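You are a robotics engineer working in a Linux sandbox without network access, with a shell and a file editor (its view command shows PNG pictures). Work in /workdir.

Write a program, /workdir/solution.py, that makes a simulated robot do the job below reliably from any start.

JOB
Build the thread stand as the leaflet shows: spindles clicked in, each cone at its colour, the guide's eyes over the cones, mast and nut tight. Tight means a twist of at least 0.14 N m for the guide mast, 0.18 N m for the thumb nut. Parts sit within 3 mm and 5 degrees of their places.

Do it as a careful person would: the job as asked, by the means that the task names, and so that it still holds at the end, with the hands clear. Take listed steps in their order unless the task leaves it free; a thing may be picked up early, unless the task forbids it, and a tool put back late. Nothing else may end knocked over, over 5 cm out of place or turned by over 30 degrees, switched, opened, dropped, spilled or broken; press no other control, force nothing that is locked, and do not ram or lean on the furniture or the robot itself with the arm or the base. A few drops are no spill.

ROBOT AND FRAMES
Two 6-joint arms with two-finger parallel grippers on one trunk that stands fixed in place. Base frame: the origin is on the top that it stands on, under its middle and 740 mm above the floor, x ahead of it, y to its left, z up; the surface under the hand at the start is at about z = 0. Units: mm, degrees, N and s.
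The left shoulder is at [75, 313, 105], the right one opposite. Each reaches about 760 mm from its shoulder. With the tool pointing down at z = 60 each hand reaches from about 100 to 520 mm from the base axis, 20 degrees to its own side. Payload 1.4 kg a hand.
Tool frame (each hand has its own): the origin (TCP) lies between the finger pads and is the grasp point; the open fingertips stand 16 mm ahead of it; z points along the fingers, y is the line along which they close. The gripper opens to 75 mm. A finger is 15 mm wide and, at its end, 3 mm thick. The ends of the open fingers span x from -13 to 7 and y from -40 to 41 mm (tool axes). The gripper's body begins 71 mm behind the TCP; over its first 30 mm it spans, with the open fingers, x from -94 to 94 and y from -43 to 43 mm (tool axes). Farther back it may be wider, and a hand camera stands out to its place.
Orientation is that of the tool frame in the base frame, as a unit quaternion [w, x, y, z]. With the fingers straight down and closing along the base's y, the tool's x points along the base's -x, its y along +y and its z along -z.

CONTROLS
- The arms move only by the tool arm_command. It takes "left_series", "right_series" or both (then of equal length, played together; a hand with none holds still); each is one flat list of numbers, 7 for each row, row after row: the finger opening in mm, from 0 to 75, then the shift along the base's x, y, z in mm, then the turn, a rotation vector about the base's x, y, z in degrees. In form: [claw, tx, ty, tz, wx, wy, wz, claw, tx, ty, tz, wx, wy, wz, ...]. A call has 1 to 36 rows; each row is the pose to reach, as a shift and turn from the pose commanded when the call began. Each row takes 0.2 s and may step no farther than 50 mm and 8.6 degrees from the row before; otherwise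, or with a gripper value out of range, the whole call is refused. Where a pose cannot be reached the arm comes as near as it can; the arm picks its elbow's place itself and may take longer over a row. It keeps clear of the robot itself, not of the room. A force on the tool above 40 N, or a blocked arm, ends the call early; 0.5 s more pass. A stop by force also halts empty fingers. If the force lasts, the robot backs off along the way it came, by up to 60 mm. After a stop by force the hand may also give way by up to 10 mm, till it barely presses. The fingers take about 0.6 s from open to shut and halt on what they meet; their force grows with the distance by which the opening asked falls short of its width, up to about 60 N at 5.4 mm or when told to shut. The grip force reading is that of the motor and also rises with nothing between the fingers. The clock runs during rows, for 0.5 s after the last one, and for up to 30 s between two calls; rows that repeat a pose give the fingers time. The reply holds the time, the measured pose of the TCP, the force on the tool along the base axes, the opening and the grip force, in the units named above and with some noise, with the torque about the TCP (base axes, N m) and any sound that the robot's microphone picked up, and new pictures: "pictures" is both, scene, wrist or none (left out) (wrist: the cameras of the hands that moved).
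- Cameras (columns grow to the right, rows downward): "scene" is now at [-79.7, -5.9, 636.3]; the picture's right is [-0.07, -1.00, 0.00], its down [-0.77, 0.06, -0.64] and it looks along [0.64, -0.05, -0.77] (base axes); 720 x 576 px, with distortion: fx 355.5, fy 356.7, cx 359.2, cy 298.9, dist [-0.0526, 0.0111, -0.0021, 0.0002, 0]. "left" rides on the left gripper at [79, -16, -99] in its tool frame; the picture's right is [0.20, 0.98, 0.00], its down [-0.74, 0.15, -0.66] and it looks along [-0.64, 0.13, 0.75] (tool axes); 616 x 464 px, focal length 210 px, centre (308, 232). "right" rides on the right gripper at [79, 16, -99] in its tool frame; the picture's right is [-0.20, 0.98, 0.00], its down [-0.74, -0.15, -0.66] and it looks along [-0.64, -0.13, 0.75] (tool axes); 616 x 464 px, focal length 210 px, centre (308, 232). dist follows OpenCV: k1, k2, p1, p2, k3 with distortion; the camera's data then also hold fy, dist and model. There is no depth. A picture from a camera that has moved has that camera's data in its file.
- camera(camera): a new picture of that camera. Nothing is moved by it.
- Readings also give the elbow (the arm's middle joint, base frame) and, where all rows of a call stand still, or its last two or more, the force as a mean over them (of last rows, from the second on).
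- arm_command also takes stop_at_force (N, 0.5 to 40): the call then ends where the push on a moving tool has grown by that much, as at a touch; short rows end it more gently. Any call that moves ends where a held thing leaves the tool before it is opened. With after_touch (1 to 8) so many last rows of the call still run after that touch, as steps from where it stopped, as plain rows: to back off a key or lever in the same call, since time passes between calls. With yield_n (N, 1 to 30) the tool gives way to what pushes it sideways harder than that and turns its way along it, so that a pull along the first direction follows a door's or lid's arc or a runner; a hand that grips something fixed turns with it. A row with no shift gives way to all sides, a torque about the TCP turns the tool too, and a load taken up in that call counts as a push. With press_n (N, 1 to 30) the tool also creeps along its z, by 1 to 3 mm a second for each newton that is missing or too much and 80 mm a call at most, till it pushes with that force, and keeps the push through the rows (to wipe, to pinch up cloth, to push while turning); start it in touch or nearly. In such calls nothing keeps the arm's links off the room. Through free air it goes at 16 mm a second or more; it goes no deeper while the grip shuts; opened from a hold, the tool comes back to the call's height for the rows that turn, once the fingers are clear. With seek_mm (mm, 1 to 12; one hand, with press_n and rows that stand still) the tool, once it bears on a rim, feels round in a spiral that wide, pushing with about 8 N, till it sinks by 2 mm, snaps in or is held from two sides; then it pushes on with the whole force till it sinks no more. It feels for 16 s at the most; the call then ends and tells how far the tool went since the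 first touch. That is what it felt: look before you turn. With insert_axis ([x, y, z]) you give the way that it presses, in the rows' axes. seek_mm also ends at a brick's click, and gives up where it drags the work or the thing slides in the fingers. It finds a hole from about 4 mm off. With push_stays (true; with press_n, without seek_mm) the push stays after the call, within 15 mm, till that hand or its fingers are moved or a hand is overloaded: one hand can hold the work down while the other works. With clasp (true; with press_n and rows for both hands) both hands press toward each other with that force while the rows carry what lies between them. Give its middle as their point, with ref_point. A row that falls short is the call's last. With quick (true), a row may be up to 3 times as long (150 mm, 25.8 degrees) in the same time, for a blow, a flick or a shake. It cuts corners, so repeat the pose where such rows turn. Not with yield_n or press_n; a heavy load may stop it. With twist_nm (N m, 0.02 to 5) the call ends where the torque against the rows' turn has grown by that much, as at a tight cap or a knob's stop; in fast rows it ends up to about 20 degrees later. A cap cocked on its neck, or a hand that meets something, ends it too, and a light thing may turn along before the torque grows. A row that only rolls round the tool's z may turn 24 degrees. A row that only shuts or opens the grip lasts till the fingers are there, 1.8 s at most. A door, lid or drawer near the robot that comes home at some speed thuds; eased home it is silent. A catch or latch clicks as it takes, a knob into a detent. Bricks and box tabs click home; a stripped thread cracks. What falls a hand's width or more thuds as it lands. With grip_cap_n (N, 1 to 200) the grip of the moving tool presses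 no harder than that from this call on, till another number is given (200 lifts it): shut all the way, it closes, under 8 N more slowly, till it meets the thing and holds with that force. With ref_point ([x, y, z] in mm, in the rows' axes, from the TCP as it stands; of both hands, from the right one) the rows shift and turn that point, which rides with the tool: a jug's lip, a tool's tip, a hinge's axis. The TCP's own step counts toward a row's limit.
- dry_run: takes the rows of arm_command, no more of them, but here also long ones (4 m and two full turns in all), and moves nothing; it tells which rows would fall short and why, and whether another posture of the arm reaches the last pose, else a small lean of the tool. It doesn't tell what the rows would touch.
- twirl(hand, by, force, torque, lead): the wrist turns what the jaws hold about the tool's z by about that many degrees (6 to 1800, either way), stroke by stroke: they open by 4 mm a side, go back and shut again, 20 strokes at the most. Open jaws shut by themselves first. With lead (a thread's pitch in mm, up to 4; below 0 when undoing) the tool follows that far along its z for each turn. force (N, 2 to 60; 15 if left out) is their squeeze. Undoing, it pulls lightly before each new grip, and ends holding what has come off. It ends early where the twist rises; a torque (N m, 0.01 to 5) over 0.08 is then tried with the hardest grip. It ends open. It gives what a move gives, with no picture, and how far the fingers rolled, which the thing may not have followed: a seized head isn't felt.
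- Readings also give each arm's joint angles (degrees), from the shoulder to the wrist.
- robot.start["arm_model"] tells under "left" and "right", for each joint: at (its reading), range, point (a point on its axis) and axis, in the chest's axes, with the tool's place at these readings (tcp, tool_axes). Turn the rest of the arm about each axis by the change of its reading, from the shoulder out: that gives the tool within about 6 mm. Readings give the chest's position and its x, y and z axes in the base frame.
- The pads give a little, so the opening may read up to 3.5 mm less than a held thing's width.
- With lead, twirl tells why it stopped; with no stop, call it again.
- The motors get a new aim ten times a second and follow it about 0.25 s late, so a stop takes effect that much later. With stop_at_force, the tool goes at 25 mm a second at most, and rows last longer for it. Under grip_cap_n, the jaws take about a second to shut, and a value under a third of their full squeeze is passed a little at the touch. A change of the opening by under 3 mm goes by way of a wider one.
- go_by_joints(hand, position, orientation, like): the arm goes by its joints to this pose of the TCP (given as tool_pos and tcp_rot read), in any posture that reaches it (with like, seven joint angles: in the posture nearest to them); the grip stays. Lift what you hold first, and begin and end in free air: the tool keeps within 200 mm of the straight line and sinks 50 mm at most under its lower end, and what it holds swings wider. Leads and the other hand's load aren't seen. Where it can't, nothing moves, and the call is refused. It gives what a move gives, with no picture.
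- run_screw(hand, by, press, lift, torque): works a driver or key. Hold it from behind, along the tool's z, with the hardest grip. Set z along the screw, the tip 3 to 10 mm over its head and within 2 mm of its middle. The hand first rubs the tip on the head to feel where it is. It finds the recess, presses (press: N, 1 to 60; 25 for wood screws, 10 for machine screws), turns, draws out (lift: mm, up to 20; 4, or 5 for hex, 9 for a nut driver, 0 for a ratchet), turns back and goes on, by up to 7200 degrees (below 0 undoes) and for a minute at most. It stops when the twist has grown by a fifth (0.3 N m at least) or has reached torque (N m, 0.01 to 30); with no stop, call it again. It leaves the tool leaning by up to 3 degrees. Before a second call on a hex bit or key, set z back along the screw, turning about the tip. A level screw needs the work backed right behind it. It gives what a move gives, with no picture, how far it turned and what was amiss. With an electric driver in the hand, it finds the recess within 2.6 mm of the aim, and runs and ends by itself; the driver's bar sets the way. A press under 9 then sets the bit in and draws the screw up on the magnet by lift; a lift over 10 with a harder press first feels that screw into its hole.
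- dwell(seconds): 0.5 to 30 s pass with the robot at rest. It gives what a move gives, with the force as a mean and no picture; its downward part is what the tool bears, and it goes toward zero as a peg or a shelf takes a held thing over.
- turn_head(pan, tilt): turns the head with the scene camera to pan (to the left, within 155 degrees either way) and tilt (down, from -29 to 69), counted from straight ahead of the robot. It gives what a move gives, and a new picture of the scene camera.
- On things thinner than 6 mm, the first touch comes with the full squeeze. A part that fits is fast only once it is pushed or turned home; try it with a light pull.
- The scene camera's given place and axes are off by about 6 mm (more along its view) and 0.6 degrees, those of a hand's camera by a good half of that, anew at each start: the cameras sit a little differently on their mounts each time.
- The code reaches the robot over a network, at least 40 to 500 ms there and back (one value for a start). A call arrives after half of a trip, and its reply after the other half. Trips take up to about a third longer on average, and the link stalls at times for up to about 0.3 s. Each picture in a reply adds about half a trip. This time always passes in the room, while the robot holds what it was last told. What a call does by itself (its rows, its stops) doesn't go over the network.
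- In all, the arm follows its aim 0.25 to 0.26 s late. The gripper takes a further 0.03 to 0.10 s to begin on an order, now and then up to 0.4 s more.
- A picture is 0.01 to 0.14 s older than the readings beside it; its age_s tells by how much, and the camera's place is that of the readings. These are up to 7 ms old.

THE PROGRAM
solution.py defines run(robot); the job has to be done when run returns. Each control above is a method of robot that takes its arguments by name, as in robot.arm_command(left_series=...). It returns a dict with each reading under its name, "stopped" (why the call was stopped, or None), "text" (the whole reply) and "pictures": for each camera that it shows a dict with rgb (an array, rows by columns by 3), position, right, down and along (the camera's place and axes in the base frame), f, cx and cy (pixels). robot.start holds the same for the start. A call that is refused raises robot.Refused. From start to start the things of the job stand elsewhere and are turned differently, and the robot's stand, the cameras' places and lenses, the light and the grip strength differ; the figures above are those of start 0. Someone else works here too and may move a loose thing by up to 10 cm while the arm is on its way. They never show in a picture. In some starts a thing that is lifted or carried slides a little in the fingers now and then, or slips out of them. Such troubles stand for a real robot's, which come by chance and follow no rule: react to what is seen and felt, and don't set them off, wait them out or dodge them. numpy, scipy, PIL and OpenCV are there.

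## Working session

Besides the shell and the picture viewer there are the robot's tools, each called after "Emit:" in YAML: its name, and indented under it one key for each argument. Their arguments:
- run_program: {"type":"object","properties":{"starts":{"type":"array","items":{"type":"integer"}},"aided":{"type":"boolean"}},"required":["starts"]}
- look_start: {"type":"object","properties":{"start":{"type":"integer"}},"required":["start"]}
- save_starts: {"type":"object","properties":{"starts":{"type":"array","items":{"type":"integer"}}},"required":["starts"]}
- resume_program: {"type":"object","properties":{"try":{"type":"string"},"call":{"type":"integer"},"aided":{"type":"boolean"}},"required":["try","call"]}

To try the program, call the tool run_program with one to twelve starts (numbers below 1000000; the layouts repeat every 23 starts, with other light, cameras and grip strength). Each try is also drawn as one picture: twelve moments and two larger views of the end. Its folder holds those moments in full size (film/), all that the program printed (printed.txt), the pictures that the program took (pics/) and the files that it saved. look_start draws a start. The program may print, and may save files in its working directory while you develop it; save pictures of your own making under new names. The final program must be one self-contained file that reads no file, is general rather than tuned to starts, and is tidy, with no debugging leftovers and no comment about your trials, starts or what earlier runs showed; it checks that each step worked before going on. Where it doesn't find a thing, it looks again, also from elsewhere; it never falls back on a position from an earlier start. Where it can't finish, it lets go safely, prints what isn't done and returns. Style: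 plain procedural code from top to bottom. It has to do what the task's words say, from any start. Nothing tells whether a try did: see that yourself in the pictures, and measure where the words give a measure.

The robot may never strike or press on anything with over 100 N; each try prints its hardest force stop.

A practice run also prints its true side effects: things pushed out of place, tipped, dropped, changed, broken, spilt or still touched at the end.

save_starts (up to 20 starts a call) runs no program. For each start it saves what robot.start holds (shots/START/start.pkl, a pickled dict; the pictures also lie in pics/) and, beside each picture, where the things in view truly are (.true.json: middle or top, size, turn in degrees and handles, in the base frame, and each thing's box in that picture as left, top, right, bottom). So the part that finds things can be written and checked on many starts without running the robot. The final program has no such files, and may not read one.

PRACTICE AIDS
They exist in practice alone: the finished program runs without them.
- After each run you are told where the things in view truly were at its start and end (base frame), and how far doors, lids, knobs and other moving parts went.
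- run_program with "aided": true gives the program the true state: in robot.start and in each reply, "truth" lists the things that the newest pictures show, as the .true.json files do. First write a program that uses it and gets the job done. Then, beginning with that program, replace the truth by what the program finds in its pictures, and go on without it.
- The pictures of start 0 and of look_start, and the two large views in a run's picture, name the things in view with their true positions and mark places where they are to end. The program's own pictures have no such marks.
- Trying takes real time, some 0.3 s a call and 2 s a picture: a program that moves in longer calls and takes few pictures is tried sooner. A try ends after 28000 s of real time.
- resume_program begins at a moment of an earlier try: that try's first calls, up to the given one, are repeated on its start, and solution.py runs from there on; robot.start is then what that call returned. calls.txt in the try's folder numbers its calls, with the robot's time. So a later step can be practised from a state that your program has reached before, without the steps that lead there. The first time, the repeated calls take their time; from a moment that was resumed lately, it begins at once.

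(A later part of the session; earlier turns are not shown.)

Emit:
run_program:
  starts: [92,103,110,112,113,93,95,97,101,104,108,114]
  aided: true

```text
start 92: the program ran to its end; ended at 3485 s after 1519 calls; force stops 0; side effects: none; picture: runs/020_start92/film.png
truly, at the start (base frame, mm): felt pad middle [177.0, 162.0, 5.0], turned -60.0 degrees; cone adapter middle [363.0, 368.0, 17.0], turned -119.0 degrees; red overlock cone middle [565.0, -216.0, 53.0], turned 169.0 degrees; felt pad middle [279.0, 229.0, 5.0], turned -56.0 degrees; cone adapter middle [436.0, 359.0, 17.0], turned 91.0 degrees; blue overlock cone middle [396.0, -340.0, 53.0], turned -42.0 degrees; felt pad middle [514.0, 158.0, 5.0], turned 83.0 degrees; cone adapter middle [521.0, 513.0, 17.0], turned -22.0 degrees; yellow overlock cone middle [535.0, -307.0, 53.0], turned 134.0 degrees; felt pad middle [399.0, 257.0, 5.0], turned 137.0 degrees; cone adapter middle [347.0, 444.0, 17.0], turned 1.0 degrees; green overlock cone middle [444.0, -235.0, 53.0], turned 74.0 degrees; thread guide middle [202.0, -180.0, 8.0], turned -75.0 degrees; spindle middle [501.0, 382.0, 62.0], turned -91.0 degrees; spindle middle [500.0, 338.0, 62.0], turned -91.0 degrees; spindle middle [499.0, 294.0, 62.0], turned -91.0 degrees
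truly, at the end (base frame, mm): felt pad middle [177.0, 162.0, 5.0], turned -60.0 degrees; red overlock cone middle [408.0, 107.0, 80.0], turned 170.0 degrees; felt pad middle [275.0, 232.0, 5.0], turned -60.0 degrees; cone adapter middle [436.0, 359.0, 17.0], turned 91.0 degrees; blue overlock cone middle [396.0, -340.0, 53.0], turned -42.0 degrees; felt pad middle [298.0, 106.0, 22.0], turned 165.0 degrees; cone adapter middle [521.0, 513.0, 17.0], turned -22.0 degrees; yellow overlock cone middle [297.0, 106.0, 80.0], turned 169.0 degrees; felt pad middle [410.0, 106.0, 22.0], turned 77.0 degrees; green overlock cone middle [444.0, -235.0, 53.0], turned 74.0 degrees; thread guide middle [355.0, 50.0, 190.0], turned -1.0 degrees; spindle middle [501.0, 382.0, 62.0], turned -92.0 degrees; spindle middle [495.0, 260.0, 26.0], turned 100.0 degrees; guide mast middle [354.0, 50.0, 113.0], turned 151.0 degrees; thumb nut middle [354.0, 50.0, 210.0], turned 16.0 degrees
reduced
Trying again, as practice drop.
Done: mast.
Trying again, as practice drop.
Trying again, as practice drop.
Done: spindles.
Trying again, as practice drop.
Done: felt pads.
Trying again, as practice drop.
Trying again, as practice drop.
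Done: adapters.
Trying again, as practice drop.
Trying again, as practice drop.
Trying again, as the left arm was stopped: stopped in row 15 (left hand): the held thing left the tool; the commanded pose is now the measured one.
Done: cones.
Trying again, as practice drop.
Done: guide.
Trying again, as practice drop.
Trying again, as there is no clear way for the left arm.
Done: thumb nut.
calls 1520 cpu 521 real 4711

start 103: the program ran to its end; ended at 2107 s after 918 calls; force stops 0; side effects: none; picture: runs/020_start103/film.png
truly, at the start (base frame, mm): felt pad middle [315.0, 465.0, 5.0], turned -98.0 degrees; cone adapter middle [474.0, 336.0, 17.0], turned 92.0 degrees; red overlock cone middle [598.0, -312.0, 53.0], turned -179.0 degrees; felt pad middle [190.0, 3.0, 5.0], turned 61.0 degrees; cone adapter middle [254.0, 360.0, 17.0], turned -122.0 degrees; blue overlock cone middle [328.0, -450.0, 53.0], turned -69.0 degrees; felt pad middle [521.0, 7.0, 5.0], turned 105.0 degrees; cone adapter middle [284.0, 248.0, 17.0], turned -86.0 degrees; yellow overlock cone middle [518.0, -411.0, 53.0], turned 63.0 degrees; felt pad middle [457.0, 405.0, 5.0], turned 159.0 degrees; cone adapter middle [531.0, 168.0, 17.0], turned 73.0 degrees; green overlock cone middle [497.0, -226.0, 53.0], turned 126.0 degrees; thread guide middle [347.0, -257.0, 8.0], turned -107.0 degrees; spindle middle [461.0, 248.0, 62.0], turned -115.0 degrees; spindle middle [436.0, 209.0, 62.0], turned -115.0 degrees; spindle middle [418.0, 169.0, 62.0], turned -115.0 degrees
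truly, at the end (base frame, mm): felt pad middle [409.0, 6.0, 22.0], turned 148.0 degrees; red overlock cone middle [409.0, 6.0, 80.0], turned -6.0 degrees; felt pad middle [410.0, -105.0, 22.0], turned 53.0 degrees; cone adapter middle [297.0, -106.0, 44.0], turned -166.0 degrees; blue overlock cone middle [410.0, -107.0, 80.0], turned 23.0 degrees; felt pad middle [297.0, -106.0, 22.0], turned 61.0 degrees; yellow overlock cone middle [298.0, 5.0, 80.0], turned 94.0 degrees; felt pad middle [298.0, 7.0, 22.0], turned 130.0 degrees; green overlock cone middle [296.0, -107.0, 80.0], turned 156.0 degrees; thread guide middle [354.0, -50.0, 190.0], turned -91.0 degrees; spindle middle [298.0, 6.0, 59.0], turned -153.0 degrees; spindle middle [298.0, -106.0, 59.0], turned -151.0 degrees; guide mast middle [354.0, -50.0, 113.0], turned -57.0 degrees; thumb nut middle [354.0, -50.0, 210.0], turned -176.0 degrees
full
Done: mast.
Trying again, as the rack came up with the spindle.
Done: spindles.
Trying again, as the pad is not where it was.
Done: felt pads.
Done: adapters.
Trying again, as practice drop.
Done: cones.
Trying again, as practice drop.
Done: guide.
Trying again, as practice drop.
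Done: thumb nut.
calls 919 cpu 177 real 3143

start 110: the program ran to its end; ended at 2052 s after 977 calls; force stops 0; side effects: none; picture: runs/020_start110/film.png
truly, at the start (base frame, mm): felt pad middle [162.0, 107.0, 5.0], turned 112.0 degrees; cone adapter middle [270.0, 186.0, 17.0], turned 52.0 degrees; red overlock cone middle [444.0, -308.0, 53.0], turned -83.0 degrees; felt pad middle [158.0, 269.0, 5.0], turned 139.0 degrees; cone adapter middle [445.0, 390.0, 17.0], turned -127.0 degrees; blue overlock cone middle [468.0, -406.0, 53.0], turned -84.0 degrees; felt pad middle [315.0, 355.0, 5.0], turned 179.0 degrees; cone adapter middle [532.0, -17.0, 17.0], turned -28.0 degrees; yellow overlock cone middle [574.0, -404.0, 53.0], turned 19.0 degrees; felt pad middle [315.0, 433.0, 5.0], turned -12.0 degrees; cone adapter middle [501.0, 234.0, 17.0], turned -117.0 degrees; green overlock cone middle [527.0, -97.0, 53.0], turned -168.0 degrees; thread guide middle [311.0, -251.0, 8.0], turned -80.0 degrees; spindle middle [406.0, 272.0, 62.0], turned -103.0 degrees; spindle middle [396.0, 229.0, 62.0], turned -103.0 degrees; spindle middle [386.0, 187.0, 62.0], turned -103.0 degrees
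truly, at the end (base frame, mm): felt pad middle [410.0, -106.0, 22.0], turned 112.0 degrees; cone adapter middle [410.0, -106.0, 44.0], turned 101.0 degrees; red overlock cone middle [444.0, -308.0, 53.0], turned -83.0 degrees; felt pad middle [158.0, 269.0, 5.0], turned 139.0 degrees; cone adapter middle [298.0, 6.0, 44.0], turned -140.0 degrees; blue overlock cone middle [408.0, -107.0, 80.0], turned 116.0 degrees; felt pad middle [315.0, 355.0, 5.0], turned 179.0 degrees; cone adapter middle [532.0, -17.0, 17.0], turned -28.0 degrees; yellow overlock cone middle [298.0, 5.0, 80.0], turned -166.0 degrees; felt pad middle [298.0, 6.0, 22.0], turned -103.0 degrees; cone adapter middle [501.0, 234.0, 17.0], turned -117.0 degrees; green overlock cone middle [527.0, -97.0, 53.0], turned -168.0 degrees; thread guide middle [354.0, -50.0, 190.0], turned -90.0 degrees; spindle middle [406.0, 272.0, 62.0], turned -104.0 degrees; spindle middle [396.0, 229.0, 62.0], turned -104.0 degrees; spindle middle [298.0, 6.0, 59.0], turned 11.0 degrees
reduced
Trying again, as practice drop.
Done: mast.
Trying again, as practice drop.
Trying again, as practice drop.
Trying again, as the fingers don't get to the spindle.
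Done: spindles.
Trying again, as practice drop.
Done: felt pads.
Trying again, as practice drop.
Trying again, as practice drop.
Done: adapters.
Trying again, as practice drop.
Trying again, as practice drop.
Done: cones.
Trying again, as practice drop.
Done: guide.
Trying again, as the nut is not where it was.
Trying again, as practice drop.
Done: thumb nut.
calls 978 cpu 249 real 2812

start 112: the program ran to its end; ended at 1963 s after 907 calls; force stops 0; side effects: none; picture: runs/020_start112/film.png
truly, at the start (base frame, mm): felt pad middle [274.0, 685.0, 5.0], turned -116.0 degrees; cone adapter middle [503.0, 410.0, 17.0], turned 160.0 degrees; red overlock cone middle [515.0, 4.0, 53.0], turned 163.0 degrees; felt pad middle [142.0, 565.0, 5.0], turned -94.0 degrees; cone adapter middle [307.0, 574.0, 17.0], turned -66.0 degrees; blue overlock cone middle [391.0, -166.0, 53.0], turned 108.0 degrees; felt pad middle [544.0, 645.0, 5.0], turned -156.0 degrees; cone adapter middle [393.0, 563.0, 17.0], turned -129.0 degrees; yellow overlock cone middle [401.0, -64.0, 53.0], turned 180.0 degrees; felt pad middle [482.0, 235.0, 5.0], turned 74.0 degrees; cone adapter middle [144.0, 360.0, 17.0], turned 51.0 degrees; green overlock cone middle [482.0, 91.0, 53.0], turned -154.0 degrees; thread guide middle [277.0, -45.0, 8.0], turned -98.0 degrees; spindle middle [435.0, 483.0, 62.0], turned -90.0 degrees; spindle middle [434.0, 439.0, 62.0], turned -90.0 degrees; spindle middle [434.0, 395.0, 62.0], turned -90.0 degrees
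truly, at the end (base frame, mm): felt pad middle [248.0, 256.0, 22.0], turned 123.0 degrees; red overlock cone middle [360.0, 256.0, 80.0], turned 119.0 degrees; felt pad middle [360.0, 256.0, 22.0], turned -169.0 degrees; blue overlock cone middle [360.0, 144.0, 80.0], turned 171.0 degrees; felt pad middle [248.0, 144.0, 22.0], turned -141.0 degrees; yellow overlock cone middle [248.0, 256.0, 80.0], turned -120.0 degrees; felt pad middle [360.0, 145.0, 22.0], turned 165.0 degrees; green overlock cone middle [248.0, 145.0, 80.0], turned -139.0 degrees; thread guide middle [305.0, 50.0, 17.0], turned -95.0 degrees; guide mast middle [304.0, 200.0, 113.0], turned 20.0 degrees; thumb nut middle [171.0, -106.0, 12.0], turned -67.0 degrees
full
Done: mast.
Done: spindles.
Done: felt pads.
Done: adapters.
Trying again, as practice drop.
Done: cones.
Trying again, as practice drop.
Trying again, as no guide is to be found.
Trying again, as no guide is to be found.
Trying again, as no guide is to be found.
Trying again, as no guide is to be found.
GAVE UP guide too many calls
Stopped, as gave up. Not done: guide, thumb nut.
calls 908 cpu 242 real 2557

start 113: the program ran to its end; ended at 373 s after 117 calls; force stops 0; side effects: none; picture: runs/020_start113/film.png
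truly, at the start (base frame, mm): felt pad middle [280.0, 388.0, 5.0], turned 50.0 degrees; cone adapter middle [149.0, -3.0, 17.0], turned 168.0 degrees; red overlock cone middle [452.0, -309.0, 53.0], turned -86.0 degrees; felt pad middle [380.0, 275.0, 5.0], turned 161.0 degrees; cone adapter middle [397.0, 177.0, 17.0], turned 153.0 degrees; blue overlock cone middle [431.0, -503.0, 53.0], turned -45.0 degrees; felt pad middle [538.0, -65.0, 5.0], turned -47.0 degrees; cone adapter middle [561.0, 70.0, 17.0], turned -141.0 degrees; yellow overlock cone middle [534.0, -410.0, 53.0], turned -22.0 degrees; felt pad middle [464.0, 381.0, 5.0], turned -146.0 degrees; cone adapter middle [282.0, 253.0, 17.0], turned 159.0 degrees; green overlock cone middle [475.0, -218.0, 53.0], turned 118.0 degrees; thread guide middle [239.0, -246.0, 8.0], turned -93.0 degrees; spindle middle [495.0, 245.0, 62.0], turned -92.0 degrees; spindle middle [494.0, 201.0, 62.0], turned -92.0 degrees; spindle middle [493.0, 157.0, 62.0], turned -92.0 degrees
truly, at the end (base frame, mm): felt pad middle [280.0, 388.0, 5.0], turned 50.0 degrees; cone adapter middle [149.0, -3.0, 17.0], turned 168.0 degrees; red overlock cone middle [452.0, -309.0, 53.0], turned -86.0 degrees; felt pad middle [380.0, 275.0, 5.0], turned 161.0 degrees; cone adapter middle [397.0, 177.0, 17.0], turned 153.0 degrees; blue overlock cone middle [431.0, -503.0, 53.0], turned -45.0 degrees; felt pad middle [538.0, -65.0, 5.0], turned -47.0 degrees; cone adapter middle [561.0, 70.0, 17.0], turned -141.0 degrees; yellow overlock cone middle [534.0, -410.0, 53.0], turned -22.0 degrees; felt pad middle [464.0, 381.0, 5.0], turned -146.0 degrees; cone adapter middle [282.0, 253.0, 17.0], turned 159.0 degrees; green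 overlock cone middle [475.0, -218.0, 53.0], turned 118.0 degrees; thread guide middle [239.0, -246.0, 8.0], turned -93.0 degrees; spindle middle [495.0, 245.0, 62.0], turned -92.0 degrees; spindle middle [494.0, 201.0, 62.0], turned -92.0 degrees; spindle middle [493.0, 157.0, 62.0], turned -92.0 degrees
reduced
Trying again, as practice drop.
Trying again, as there is no way to get hold of the mast.
Trying again, as there is no way to get hold of the mast.
Trying again, as there is no way to get hold of the mast.
Trying again, as there is no way to get hold of the mast.
Trying again, as there is no way to get hold of the mast.
Trying again, as there is no way to get hold of the mast.
Trying again, as there is no way to get hold of the mast.
Trying again, as there is no way to get hold of the mast.
Trying again, as there is no way to get hold of the mast.
Trying again, as there is no way to get hold of the mast.
Trying again, as there is no way to get hold of the mast.
GAVE UP mast the mast could not be put in its place
Stopped, as gave up. Not done: mast, spindles, felt pads, adapters, cones, guide, thumb nut.
calls 118 cpu 206 real 722

start 93: the program ran to its end; ended at 2333 s after 937 calls; force stops 0; side effects: none; picture: runs/020_start93/film.png
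truly, at the start (base frame, mm): felt pad middle [174.0, -6.0, 5.0], turned -160.0 degrees; cone adapter middle [168.0, 142.0, 17.0], turned -6.0 degrees; red overlock cone middle [394.0, -170.0, 53.0], turned -63.0 degrees; felt pad middle [205.0, 389.0, 5.0], turned -35.0 degrees; cone adapter middle [310.0, 436.0, 17.0], turned -168.0 degrees; blue overlock cone middle [435.0, -262.0, 53.0], turned -4.0 degrees; felt pad middle [436.0, 554.0, 5.0], turned 137.0 degrees; cone adapter middle [150.0, 263.0, 17.0], turned -107.0 degrees; yellow overlock cone middle [421.0, -375.0, 53.0], turned 49.0 degrees; felt pad middle [406.0, 247.0, 5.0], turned 49.0 degrees; cone adapter middle [514.0, 466.0, 17.0], turned 117.0 degrees; green overlock cone middle [475.0, -181.0, 53.0], turned -87.0 degrees; thread guide middle [166.0, -151.0, 8.0], turned -165.0 degrees; spindle middle [505.0, 367.0, 62.0], turned -63.0 degrees; spindle middle [525.0, 327.0, 62.0], turned -63.0 degrees; spindle middle [545.0, 288.0, 62.0], turned -63.0 degrees
truly, at the end (base frame, mm): felt pad middle [298.0, 106.0, 22.0], turned -144.0 degrees; cone adapter middle [168.0, 142.0, 17.0], turned -6.0 degrees; red overlock cone middle [394.0, -170.0, 53.0], turned -63.0 degrees; felt pad middle [205.0, 389.0, 5.0], turned -35.0 degrees; blue overlock cone middle [410.0, -6.0, 80.0], turned 139.0 degrees; felt pad middle [436.0, 554.0, 5.0], turned 137.0 degrees; cone adapter middle [150.0, 263.0, 17.0], turned -107.0 degrees; yellow overlock cone middle [298.0, 107.0, 80.0], turned 92.0 degrees; felt pad middle [410.0, -6.0, 22.0], turned 63.0 degrees; green overlock cone middle [475.0, -181.0, 53.0], turned -87.0 degrees; thread guide middle [296.0, -112.0, 9.0], turned 38.0 degrees;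 spindle middle [676.0, 547.0, 6.0], turned 63.0 degrees; spindle middle [564.0, 249.0, 62.0], turned -63.0 degrees; guide mast middle [354.0, 50.0, 113.0], turned 108.0 degrees; thumb nut middle [296.0, -315.0, 12.0], turned -22.0 degrees
reduced
Trying again, as practice drop.
Done: mast.
Trying again, as practice drop.
Trying again, as the base plate is not where it was.
Trying again, as practice drop.
Done: spindles.
Trying again, as practice drop.
Done: felt pads.
Trying again, as practice drop.
Trying again, as practice drop.
Done: adapters.
Trying again, as practice drop.
Trying again, as practice drop.
Done: cones.
Trying again, as practice drop.
Trying again, as no guide is to be found.
Trying again, as there is no way to get hold of the guide.
Trying again, as there is no way to get hold of the guide.
Trying again, as there is no way to get hold of the guide.
Trying again, as there is no way to get hold of the guide.
Trying again, as there is no way to get hold of the guide.
Trying again, as there is no way to get hold of the guide.
Trying again, as there is no way to get hold of the guide.
Trying again, as there is no way to get hold of the guide.
Trying again, as there is no way to get hold of the guide.
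Trying again, as there is no way to get hold of the guide.
GAVE UP guide the guide could not be put in its place
Stopped, as gave up. Not done: guide, thumb nut.
calls 938 cpu 675 real 3189

start 95: the program ran to its end; ended at 2418 s after 947 calls; force stops 0; side effects: none; picture: runs/020_start95/film.png
truly, at the start (base frame, mm): felt pad middle [382.0, 272.0, 5.0], turned 51.0 degrees; cone adapter middle [488.0, 552.0, 17.0], turned -120.0 degrees; red overlock cone middle [456.0, -178.0, 53.0], turned -129.0 degrees; felt pad middle [160.0, 287.0, 5.0], turned -96.0 degrees; cone adapter middle [227.0, 415.0, 17.0], turned 115.0 degrees; blue overlock cone middle [455.0, -323.0, 53.0], turned 116.0 degrees; felt pad middle [531.0, 40.0, 5.0], turned 65.0 degrees; cone adapter middle [355.0, 498.0, 17.0], turned -164.0 degrees; yellow overlock cone middle [351.0, -428.0, 53.0], turned -73.0 degrees; felt pad middle [628.0, 315.0, 5.0], turned 78.0 degrees; cone adapter middle [359.0, 427.0, 17.0], turned 177.0 degrees; green overlock cone middle [548.0, -100.0, 53.0], turned -26.0 degrees; thread guide middle [263.0, -187.0, 8.0], turned -82.0 degrees; spindle middle [492.0, 391.0, 62.0], turned -85.0 degrees; spindle middle [496.0, 347.0, 62.0], turned -85.0 degrees; spindle middle [500.0, 303.0, 62.0], turned -85.0 degrees
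truly, at the end (base frame, mm): felt pad middle [409.0, 106.0, 22.0], turned -41.0 degrees; cone adapter middle [488.0, 552.0, 17.0], turned -120.0 degrees; red overlock cone middle [408.0, 107.0, 80.0], turned -160.0 degrees; felt pad middle [160.0, 287.0, 5.0], turned -96.0 degrees; cone adapter middle [227.0, 415.0, 17.0], turned 115.0 degrees; blue overlock cone middle [410.0, -7.0, 80.0], turned -168.0 degrees; felt pad middle [409.0, -6.0, 22.0], turned 65.0 degrees; yellow overlock cone middle [351.0, -428.0, 53.0], turned -73.0 degrees; felt pad middle [628.0, 315.0, 5.0], turned 78.0 degrees; green overlock cone middle [548.0, -100.0, 53.0], turned -26.0 degrees; thread guide middle [355.0, 50.0, 190.0], turned -91.0 degrees; spindle middle [492.0, 391.0, 62.0], turned -86.0 degrees; spindle middle [505.0, 55.0, 6.0], turned -24.0 degrees; guide mast middle [354.0, 50.0, 113.0], turned -45.0 degrees; thumb nut middle [354.0, 50.0, 210.0], turned -134.0 degrees
reduced
Trying again, as practice drop.
Done: mast.
Trying again, as practice drop.
Trying again, as practice drop.
Done: spindles.
Trying again, as the fingers missed the pad.
Trying again, as something is in the way to the pad.
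Trying again, as practice drop.
Done: felt pads.
Trying again, as the adapter is not where it was.
Trying again, as practice drop.
Trying again, as practice drop.
Done: adapters.
Trying again, as practice drop.
Trying again, as practice drop.
Done: cones.
Trying again, as practice drop.
Done: guide.
Trying again, as practice drop.
Done: thumb nut.
calls 948 cpu 243 real 3147

start 97: the program ran to its end; ended at 2641 s after 668 calls; force stops 0; side effects: ts mast is still touched; picture: runs/020_start97/film.png
truly, at the start (base frame, mm): felt pad middle [538.0, 158.0, 5.0], turned -120.0 degrees; cone adapter middle [294.0, 582.0, 17.0], turned -6.0 degrees; red overlock cone middle [449.0, -240.0, 53.0], turned -71.0 degrees; felt pad middle [183.0, 233.0, 5.0], turned -10.0 degrees; cone adapter middle [423.0, 350.0, 17.0], turned -93.0 degrees; blue overlock cone middle [372.0, -383.0, 53.0], turned 10.0 degrees; felt pad middle [370.0, 285.0, 5.0], turned 12.0 degrees; cone adapter middle [390.0, 453.0, 17.0], turned -133.0 degrees; yellow overlock cone middle [563.0, -254.0, 53.0], turned -17.0 degrees; felt pad middle [491.0, 559.0, 5.0], turned 34.0 degrees; cone adapter middle [310.0, 206.0, 17.0], turned 148.0 degrees; green overlock cone middle [543.0, 16.0, 53.0], turned 55.0 degrees; thread guide middle [244.0, -161.0, 8.0], turned -113.0 degrees; spindle middle [484.0, 386.0, 62.0], turned -90.0 degrees; spindle middle [484.0, 342.0, 62.0], turned -90.0 degrees; spindle middle [484.0, 298.0, 62.0], turned -90.0 degrees
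truly, at the end (base frame, mm): red overlock cone middle [449.0, -240.0, 53.0], turned -71.0 degrees; felt pad middle [183.0, 233.0, 5.0], turned -10.0 degrees; blue overlock cone middle [372.0, -383.0, 53.0], turned 10.0 degrees; cone adapter middle [390.0, 453.0, 17.0], turned -133.0 degrees; yellow overlock cone middle [563.0, -254.0, 53.0], turned -17.0 degrees; felt pad middle [491.0, 559.0, 5.0], turned 34.0 degrees; cone adapter middle [310.0, 206.0, 17.0], turned 148.0 degrees; green overlock cone middle [543.0, 16.0, 53.0], turned 55.0 degrees; thread guide middle [243.0, -164.0, 8.0], turned -113.0 degrees; spindle middle [484.0, 386.0, 62.0], turned -90.0 degrees; spindle middle [484.0, 254.0, 62.0], turned -90.0 degrees; guide mast middle [351.0, 54.0, 141.0], turned 4.0 degrees; thumb nut middle [262.0, -279.0, 12.0], turned -70.0 degrees; thread stand base middle [354.0, 50.0, 15.0], turned -90.0 degrees; leaflet middle [707.0, 43.0, 133.0], turned -89.0 degrees
reduced
Trying again, as practice drop.
Trying again, as no mast is to be found.
Trying again, as no mast is to be found.
Trying again, as the mast does not go on.
GAVE UP mast too many calls
Stopped, as gave up. Not done: mast, spindles, felt pads, adapters, cones, guide, thumb nut.
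calls 669 cpu 1545 real 4031

start 101: the program ran to its end; ended at 2899 s after 1241 calls; force stops 0; side effects: ts cone3 was dropped, not set down; ts mast was dropped, not set down; ts knob was dropped, not set down; ts cone0 was dropped, not set down; picture: runs/020_start101/film.png
truly, at the start (base frame, mm): felt pad middle [136.0, -2.0, 5.0], turned -9.0 degrees; cone adapter middle [504.0, 36.0, 17.0], turned 161.0 degrees; red overlock cone middle [438.0, -294.0, 53.0], turned -98.0 degrees; felt pad middle [150.0, 177.0, 5.0], turned 105.0 degrees; cone adapter middle [583.0, 329.0, 17.0], turned -153.0 degrees; blue overlock cone middle [373.0, -412.0, 53.0], turned -127.0 degrees; felt pad middle [572.0, 210.0, 5.0], turned -151.0 degrees; cone adapter middle [346.0, 319.0, 17.0], turned 104.0 degrees; yellow overlock cone middle [467.0, -431.0, 53.0], turned -33.0 degrees; felt pad middle [351.0, 427.0, 5.0], turned -33.0 degrees; cone adapter middle [372.0, 103.0, 17.0], turned 125.0 degrees; green overlock cone middle [524.0, -235.0, 53.0], turned 95.0 degrees; thread guide middle [265.0, -263.0, 8.0], turned -46.0 degrees; spindle middle [423.0, 311.0, 62.0], turned -65.0 degrees; spindle middle [442.0, 271.0, 62.0], turned -65.0 degrees; spindle middle [460.0, 231.0, 62.0], turned -65.0 degrees
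truly, at the end (base frame, mm): felt pad middle [410.0, 6.0, 22.0], turned 2.0 degrees; red overlock cone middle [410.0, 7.0, 80.0], turned -34.0 degrees; felt pad middle [298.0, -106.0, 22.0], turned 45.0 degrees; cone adapter middle [586.0, 328.0, 17.0], turned -156.0 degrees; blue overlock cone middle [372.0, -412.0, 53.0], turned -127.0 degrees; felt pad middle [572.0, 210.0, 5.0], turned -151.0 degrees; cone adapter middle [346.0, 319.0, 17.0], turned 104.0 degrees; yellow overlock cone middle [467.0, -431.0, 53.0], turned -33.0 degrees; felt pad middle [431.0, 208.0, 19.0], turned -23.0 degrees; green overlock cone middle [299.0, -107.0, 80.0], turned -104.0 degrees; thread guide middle [354.0, -50.0, 190.0], turned 0.0 degrees; spindle middle [459.0, 231.0, 62.0], turned -64.0 degrees; spindle middle [479.0, 192.0, 62.0], turned -64.0 degrees; guide mast middle [354.0, -50.0, 113.0], turned -23.0 degrees; thumb nut middle [354.0, -50.0, 210.0], turned -28.0 degrees
reduced
Trying again, as practice drop.
Done: mast.
Trying again, as practice drop.
Trying again, as practice drop.
Done: spindles.
Trying again, as practice drop.
Done: felt pads.
Trying again, as practice drop.
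Trying again, as practice drop.
Done: adapters.
Trying again, as practice drop.
Trying again, as practice drop.
Done: cones.
Trying again, as practice drop.
Done: guide.
Trying again, as practice drop.
Done: thumb nut.
calls 1242 cpu 335 real 3947

start 104: the program ran to its end; ended at 4723 s after 1876 calls; force stops 0; side effects: none; picture: runs/020_start104/film.png
truly, at the start (base frame, mm): felt pad middle [257.0, 204.0, 5.0], turned 57.0 degrees; cone adapter middle [233.0, 286.0, 17.0], turned -164.0 degrees; red overlock cone middle [557.0, -239.0, 53.0], turned -77.0 degrees; felt pad middle [461.0, -9.0, 5.0], turned -18.0 degrees; cone adapter middle [340.0, 409.0, 17.0], turned -115.0 degrees; blue overlock cone middle [299.0, -472.0, 53.0], turned -97.0 degrees; felt pad middle [114.0, 20.0, 5.0], turned 38.0 degrees; cone adapter middle [352.0, 477.0, 17.0], turned 170.0 degrees; yellow overlock cone middle [468.0, -369.0, 53.0], turned 118.0 degrees; felt pad middle [90.0, 164.0, 5.0], turned -176.0 degrees; cone adapter middle [563.0, 348.0, 17.0], turned -26.0 degrees; green overlock cone middle [461.0, -206.0, 53.0], turned -169.0 degrees; thread guide middle [328.0, -225.0, 8.0], turned 96.0 degrees; spindle middle [443.0, 350.0, 62.0], turned -96.0 degrees; spindle middle [439.0, 306.0, 62.0], turned -96.0 degrees; spindle middle [434.0, 262.0, 62.0], turned -96.0 degrees
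truly, at the end (base frame, mm): felt pad middle [257.0, 204.0, 5.0], turned 57.0 degrees; red overlock cone middle [361.0, 56.0, 80.0], turned -65.0 degrees; felt pad middle [461.0, -9.0, 5.0], turned -18.0 degrees; cone adapter middle [446.0, 235.0, 35.0], turned -166.0 degrees; blue overlock cone middle [299.0, -472.0, 53.0], turned -97.0 degrees; felt pad middle [360.0, 56.0, 22.0], turned -29.0 degrees; yellow overlock cone middle [468.0, -369.0, 53.0], turned 118.0 degrees; felt pad middle [248.0, -55.0, 22.0], turned 114.0 degrees; cone adapter middle [563.0, 348.0, 17.0], turned -26.0 degrees; green overlock cone middle [248.0, -55.0, 80.0], turned -130.0 degrees; thread guide middle [284.0, -124.0, 11.0], turned -142.0 degrees; spindle middle [442.0, 350.0, 62.0], turned -96.0 degrees; spindle middle [433.0, 263.0, 62.0], turned -96.0 degrees; guide mast middle [304.0, 0.0, 113.0], turned 38.0 degrees; thumb nut middle [351.0, -372.0, 12.0], turned -161.0 degrees
reduced
Trying again, as practice drop.
Trying again, as the mast does not go on.
Done: mast.
Trying again, as practice drop.
Trying again, as practice drop.
Done: spindles.
Trying again, as practice drop.
Trying again, as practice drop.
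Done: felt pads.
Trying again, as practice drop.
Trying again, as practice drop.
Done: adapters.
Trying again, as practice drop.
Trying again, as practice drop.
Done: cones.
Trying again, as practice drop.
Trying again, as no guide is to be found.
Trying again, as no guide is to be found.
GAVE UP guide too many calls
Stopped, as gave up. Not done: guide, thumb nut.
calls 1877 cpu 686 real 5418

start 108: the program ran to its end; ended at 1004 s after 484 calls; force stops 0; side effects: none; picture: runs/020_start108/film.png
truly, at the start (base frame, mm): felt pad middle [154.0, 144.0, 5.0], turned 124.0 degrees; cone adapter middle [216.0, 394.0, 17.0], turned -70.0 degrees; red overlock cone middle [477.0, -362.0, 53.0], turned -29.0 degrees; felt pad middle [549.0, 73.0, 5.0], turned 11.0 degrees; cone adapter middle [380.0, 253.0, 17.0], turned -93.0 degrees; blue overlock cone middle [359.0, -380.0, 53.0], turned 155.0 degrees; felt pad middle [526.0, -24.0, 5.0], turned -138.0 degrees; cone adapter middle [234.0, 248.0, 17.0], turned -59.0 degrees; yellow overlock cone middle [488.0, -516.0, 53.0], turned -136.0 degrees; felt pad middle [276.0, 148.0, 5.0], turned 141.0 degrees; cone adapter middle [317.0, 303.0, 17.0], turned -179.0 degrees; green overlock cone middle [529.0, -123.0, 53.0], turned -149.0 degrees; thread guide middle [338.0, -238.0, 8.0], turned -87.0 degrees; spindle middle [468.0, 270.0, 62.0], turned -99.0 degrees; spindle middle [461.0, 226.0, 62.0], turned -99.0 degrees; spindle middle [454.0, 183.0, 62.0], turned -99.0 degrees
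truly, at the end (base frame, mm): felt pad middle [154.0, 144.0, 5.0], turned 124.0 degrees; cone adapter middle [216.0, 394.0, 17.0], turned -70.0 degrees; red overlock cone middle [477.0, -362.0, 53.0], turned -29.0 degrees; felt pad middle [549.0, 73.0, 5.0], turned 11.0 degrees; cone adapter middle [380.0, 253.0, 17.0], turned -93.0 degrees; blue overlock cone middle [359.0, -380.0, 53.0], turned 155.0 degrees; felt pad middle [526.0, -24.0, 5.0], turned -138.0 degrees; cone adapter middle [234.0, 248.0, 17.0], turned -59.0 degrees; yellow overlock cone middle [488.0, -516.0, 53.0], turned -136.0 degrees; felt pad middle [276.0, 148.0, 5.0], turned 141.0 degrees; cone adapter middle [317.0, 303.0, 17.0], turned -179.0 degrees; green overlock cone middle [529.0, -123.0, 53.0], turned -149.0 degrees; thread guide middle [338.0, -238.0, 8.0], turned -87.0 degrees; spindle middle [468.0, 270.0, 62.0], turned -99.0 degrees; spindle middle [461.0, 226.0, 62.0], turned -99.0 degrees; spindle middle [454.0, 183.0, 62.0], turned -99.0 degrees
reduced
Trying again, as practice drop.
Done: mast.
Trying again, as practice drop.
Trying again, as the spindle does not click in.
Trying again, as the fingers missed the spindle.
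Trying again, as the fingers missed the spindle.
Trying again, as the fingers missed the spindle.
Trying again, as the fingers missed the spindle.
Trying again, as the fingers missed the spindle.
Trying again, as the fingers missed the spindle.
Trying again, as the fingers missed the spindle.
Trying again, as the fingers missed the spindle.
Trying again, as the fingers missed the spindle.
Trying again, as the fingers missed the spindle.
GAVE UP spindle the spindle could not be put in its place
Stopped, as gave up. Not done: spindles, felt pads, adapters, cones, guide, thumb nut.
calls 485 cpu 100 real 1206

start 114: the program ran to its end; ended at 2578 s after 1211 calls; force stops 0; side effects: none; picture: runs/020_start114/film.png
truly, at the start (base frame, mm): felt pad middle [150.0, 152.0, 5.0], turned -137.0 degrees; cone adapter middle [522.0, 213.0, 17.0], turned 5.0 degrees; red overlock cone middle [423.0, -118.0, 53.0], turned 116.0 degrees; felt pad middle [623.0, 372.0, 5.0], turned -11.0 degrees; cone adapter middle [318.0, 567.0, 17.0], turned 11.0 degrees; blue overlock cone middle [338.0, -311.0, 53.0], turned 121.0 degrees; felt pad middle [169.0, 250.0, 5.0], turned 29.0 degrees; cone adapter middle [379.0, 579.0, 17.0], turned 179.0 degrees; yellow overlock cone middle [436.0, -325.0, 53.0], turned 127.0 degrees; felt pad middle [291.0, 468.0, 5.0], turned -125.0 degrees; cone adapter middle [463.0, 663.0, 17.0], turned 29.0 degrees; green overlock cone middle [511.0, 7.0, 53.0], turned -152.0 degrees; thread guide middle [258.0, -76.0, 8.0], turned -102.0 degrees; spindle middle [464.0, 503.0, 62.0], turned -85.0 degrees; spindle middle [468.0, 459.0, 62.0], turned -85.0 degrees; spindle middle [472.0, 415.0, 62.0], turned -85.0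 degrees
truly, at the end (base frame, mm): felt pad middle [410.0, 94.0, 22.0], turned -137.0 degrees; red overlock cone middle [411.0, 206.0, 80.0], turned 101.0 degrees; felt pad middle [298.0, 206.0, 22.0], turned 6.0 degrees; blue overlock cone middle [411.0, 94.0, 80.0], turned 36.0 degrees; felt pad middle [297.0, 94.0, 22.0], turned -99.0 degrees; yellow overlock cone middle [298.0, 208.0, 80.0], turned 12.0 degrees; felt pad middle [410.0, 206.0, 22.0], turned -155.0 degrees; green overlock cone middle [297.0, 93.0, 80.0], turned -121.0 degrees; thread guide middle [304.0, 9.0, 18.0], turned -97.0 degrees; guide mast middle [354.0, 150.0, 113.0], turned -129.0 degrees; thumb nut middle [145.0, -141.0, 12.0], turned -77.0 degrees
full
Done: mast.
Done: spindles.
Done: felt pads.
Trying again, as practice drop.
Done: adapters.
Trying again, as practice drop.
Trying again, as the right arm was stopped: stopped in row 10 (right hand): the held thing left the tool; the commanded pose is now the measured one.
Trying again, as practice drop.
Trying again, as practice drop.
Done: cones.
Trying again, as practice drop.
Trying again, as no guide is to be found.
Trying again, as no guide is to be found.
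Trying again, as no guide is to be found.
Trying again, as no guide is to be found.
Trying again, as no guide is to be found.
GAVE UP guide too many calls
Stopped, as gave up. Not done: guide, thumb nut.
calls 1212 cpu 338 real 3228
```

```bash
cd /workdir; for s in 92 93 95 97 101 103 104 108 110 112 113 114; do echo "== $s"; grep "DROPPING\|TROUBLE\|GAVE\|PLACED" runs/020_start$s/dbg.txt | grep -v "practice drop" | awk '{ if ($2=="PLACED") printf "%s:P-%s ", $1,$3; else if ($2=="DROPPING") printf "\n%s ", $0; else printf "%s:T(%s %s %s %s) ", $1,$3,$4,$5,$6 } END {print ""}' | tr -s ' ' | cut -c1-200; done
```

```text
== 92

[61] DROPPING mast travel [ 404.49 -195.98 135.18] [172]:P-mast 
[187] DROPPING spindle 0 travel [462.67 210.59 59. ] [258]:P-spindle 
[271] DROPPING spindle 1 travel [462.99 235.49 78.79] [506]:P-spindle [537]:P-pad 
[549] DROPPING pad 3 travel [438.54 120.39 248.64] [615]:P-pad 
[627] DROPPING adapter 1 travel [410.4 119.14 172.35] [637]:P-adapter [640]:P-adapter [643]:P-adapter [774]:P-adapter 
[880] DROPPING adapter 1 travel [420.69 248.85 110.88] [935]:P-adapter 
[946] DROPPING red lift [ 563.81 -209.56 42.48] [1001]:P-red 
[1016] DROPPING yellow travel [427.5 -4.34 242.76] [1085]:T(the left arm was) [1135]:P-yellow 
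[1149] DROPPING guide travel [ 201.24 -183.94 214.02] [1215]:P-guide [1218]:P-guide [1221]:P-guide [1238]:P-guide 
[1253] DROPPING nut travel [ 242.07 -302.36 235.86] [1330]:T(there is no clear) [1515]:P-nut 
== 93

[59] DROPPING mast lift [ 186.98 -416.42 44.63] [173]:P-mast 
[188] DROPPING spindle 3 travel [428.02 -23.7 152.08] [200]:P-spindle [203]:P-spindle [206]:P-spindle [254]:T(the base plate is) [261]:P-spindle [280]:P-spindle 
[294] DROPPING spindle 2 travel [532.84 329.36 142.2 ] [398]:P-spindle 
[411] DROPPING pad 1 travel [433.19 107.31 148.79] [452]:P-pad [474]:P-pad 
[484] DROPPING adapter 3 lift [313.24 435.64 46.34] [527]:P-adapter 
[538] DROPPING adapter 2 travel [392.35 203.48 182.04] [580]:P-adapter 
[593] DROPPING blue travel [ 435.41 -102.03 149.78] [666]:P-blue 
[676] DROPPING yellow lift [ 418.44 -376.83 30.55] [724]:P-yellow 
[739] DROPPING guide travel [351.71 42.81 260.97] [749]:P-guide [752]:P-guide [755]:P-guide [870]:T(no guide is to) [904]:T(there is no way) [912]:T(there is no way) [915]:T(there is no way) [918]:T(t
== 95

[38] DROPPING mast lift [ 141.65 -332.45 7.21] [185]:P-mast 
[197] DROPPING spindle 0 travel [406.9 107.61 63.48] [207]:P-spindle [225]:P-spindle 
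[237] DROPPING spindle 1 travel [487.91 143.99 108.65] [282]:P-spindle [305]:P-pad [319]:T(the fingers missed the) [351]:T(something is in the) 
[385] DROPPING pad 0 lift [537.37 31.53 24.42] [434]:P-pad [438]:T(the adapter is not) 
[467] DROPPING adapter 1 travel [451.8 241.45 139.4 ] [511]:P-adapter 
[545] DROPPING adapter 2 travel [435.55 402.66 188.5 ] [588]:P-adapter 
[602] DROPPING red travel [402.81 110.94 148.8 ] [612]:P-red [615]:P-red [618]:P-red [634]:P-red 
[645] DROPPING blue lift [ 451.92 -323.37 46.94] [693]:P-blue 
[706] DROPPING guide lift [ 263.49 -187.48 24.48] [765]:P-guide 
[777] DROPPING nut lift [ 244.19 -324.04 29.88] [944]:P-nut 
== 97

[62] DROPPING mast travel [377.03 -0.92 158.57] [192]:T(no mast is to) [360]:T(no mast is to) [667]:T(the mast does not) [667]:T(UP mast too many) 
== 101

[68] DROPPING mast travel [ 384.08 -321.9 158.61] [180]:P-mast 
[194] DROPPING spindle 3 travel [417.47 32.72 143.52] [204]:P-spindle [207]:P-spindle [210]:P-spindle [289]:P-spindle 
[304] DROPPING spindle 2 travel [443.48 268.77 254.51] [402]:P-spindle 
[415] DROPPING pad 2 travel [450.04 207.39 194.47] [533]:P-pad [636]:P-pad 
[651] DROPPING adapter 0 travel [383.42 73.96 168.66] [703]:P-adapter 
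[717] DROPPING adapter 2 travel [463.37 -32.48 246.62] [794]:P-adapter 
[810] DROPPING red travel [440.13 -74.82 153.46] [864]:P-red 
[877] DROPPING green travel [ 526.88 -236.19 126.15] [932]:P-green [935]:P-green 
[950] DROPPING guide lift [ 264.03 -262.85 22.9 ] [1018]:P-guide 
[1031] DROPPING nut travel [ 348.7 -389.95 258.68] [1237]:P-nut 
== 103
[148]:P-mast [173]:P-spindle [200]:P-spindle [228]:P-spindle [241]:T(the rack came up) [277]:P-spindle [284]:T(the pad is not) [333]:P-pad [360]:P-pad [389]:P-pad [416]:P-pad [448]:P-adapter [477]:P-a
[562] DROPPING red travel [ 572.38 -172.32 190.99] [648]:P-red [676]:P-green [700]:P-yellow 
[712] DROPPING guide travel [ 354.25 -253.35 172.16] [760]:P-guide 
[774] DROPPING nut travel [ 423.5 -184.12 256.19] [915]:P-nut 
== 104

[62] DROPPING mast travel [ 314.17 -300.22 90.67] [230]:T(the mast does not) [359]:P-mast 
[374] DROPPING spindle 0 travel [357.64 56.08 37.81] [392]:P-spindle 
[404] DROPPING spindle 1 travel [447.06 251.04 194.81] [515]:P-spindle 
[528] DROPPING pad 0 travel [294.69 11.73 267.07] [589]:P-pad 
[607] DROPPING pad 3 travel [112.85 154.28 142.99] [675]:P-pad 
[690] DROPPING adapter 1 travel [365.15 60.37 142.31] [700]:P-adapter [703]:P-adapter [706]:P-adapter [889]:P-adapter 
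[959] DROPPING adapter 0 lift [238.4 280.17 33.73] [1131]:P-adapter 
[1145] DROPPING red travel [ 590.27 -246.8 284.25] [1260]:P-red [1263]:P-red 
[1276] DROPPING green travel [287.55 -69.06 159.82] [1348]:P-green 
[1359] DROPPING guide travel [306.39 -12.42 259.49] [1369]:P-guide [1372]:P-guide [1375]:P-guide [1614]:T(no guide is to) [1873]:T(no guide is to) [1873]:T(UP guide too many) 
== 108

[60] DROPPING mast lift [ 192.92 -400.24 21.15] [167]:P-mast 
[179] DROPPING spindle 0 travel [459.9 110.09 209.14] [271]:T(the spindle does not) [278]:P-spindle [281]:P-spindle [294]:T(the fingers missed the) [300]:P-spindle [303]:P-spindle [316]:T(the fingers 
== 110

[59] DROPPING mast lift [ 405.36 -541.7 32.57] [168]:P-mast 
[180] DROPPING spindle 0 travel [408.65 50.88 186.19] [258]:P-spindle 
[272] DROPPING spindle 1 travel [303.47 34.05 59.48] [282]:P-spindle [285]:P-spindle [288]:P-spindle [319]:T(the fingers don't get) [368]:P-spindle [393]:P-pad 
[409] DROPPING pad 2 lift [306.08 434.76 27.08] [454]:P-pad 
[471] DROPPING adapter 0 travel [306.67 146.3 237.96] [522]:P-adapter 
[535] DROPPING adapter 2 lift [438.38 392.05 25.83] [580]:P-adapter 
[593] DROPPING blue travel [ 416.59 -137.46 138.55] [658]:P-blue [661]:P-blue 
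[676] DROPPING yellow travel [ 564.51 -405.26 187.38] [744]:P-yellow 
[755] DROPPING guide travel [ 307.87 -248.82 168.35] [808]:P-guide [812]:T(the nut is not) 
[839] DROPPING nut travel [ 349.18 -203.73 248.36] [973]:P-nut 
== 112
[145]:P-mast [170]:P-spindle [196]:P-spindle [224]:P-spindle [251]:P-spindle [272]:P-pad [297]:P-pad [319]:P-pad [347]:P-pad [370]:P-adapter [394]:P-adapter [419]:P-adapter [442]:P-adapter [468]:P-red
[537] DROPPING green travel [245.13 148.69 183.11] [550]:P-green 
[565] DROPPING guide travel [313.83 62.69 265.02] [667]:T(no guide is to) [736]:T(no guide is to) [816]:T(no guide is to) [904]:T(no guide is to) [904]:T(UP guide too many) 
== 113

[62] DROPPING mast travel [ 311.9 -383.59 82.17] [82]:T(there is no way) [89]:T(there is no way) [92]:T(there is no way) [95]:T(there is no way) [98]:T(there is no way) [101]:T(there is no way) [104]:
== 114
[153]:P-mast [183]:P-spindle [211]:P-spindle [236]:P-spindle [269]:P-spindle [291]:P-pad [315]:P-pad [340]:P-pad [364]:P-pad [392]:P-adapter [395]:P-adapter [398]:P-adapter [409]:P-adapter [430]:P-ada
[442] DROPPING adapter 3 travel [345.38 241.39 161.64] [484]:P-adapter [504]:P-adapter [530]:P-red 
[543] DROPPING blue travel [438.4 -44.91 180.4 ] [602]:T(the right arm was) [656]:P-blue 
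[668] DROPPING yellow travel [478.42 -95.01 247.58] [719]:P-yellow 
[730] DROPPING green travel [512.22 11.84 109.3 ] [787]:P-green [808]:P-red [811]:P-red [814]:P-red 
[829] DROPPING guide travel [325.09 15.27 257.87] [922]:T(no guide is to) [992]:T(no guide is to) [1061]:T(no guide is to) [1138]:T(no guide is to) [1208]:T(no guide is to) [1208]:T(UP guide too many)
```

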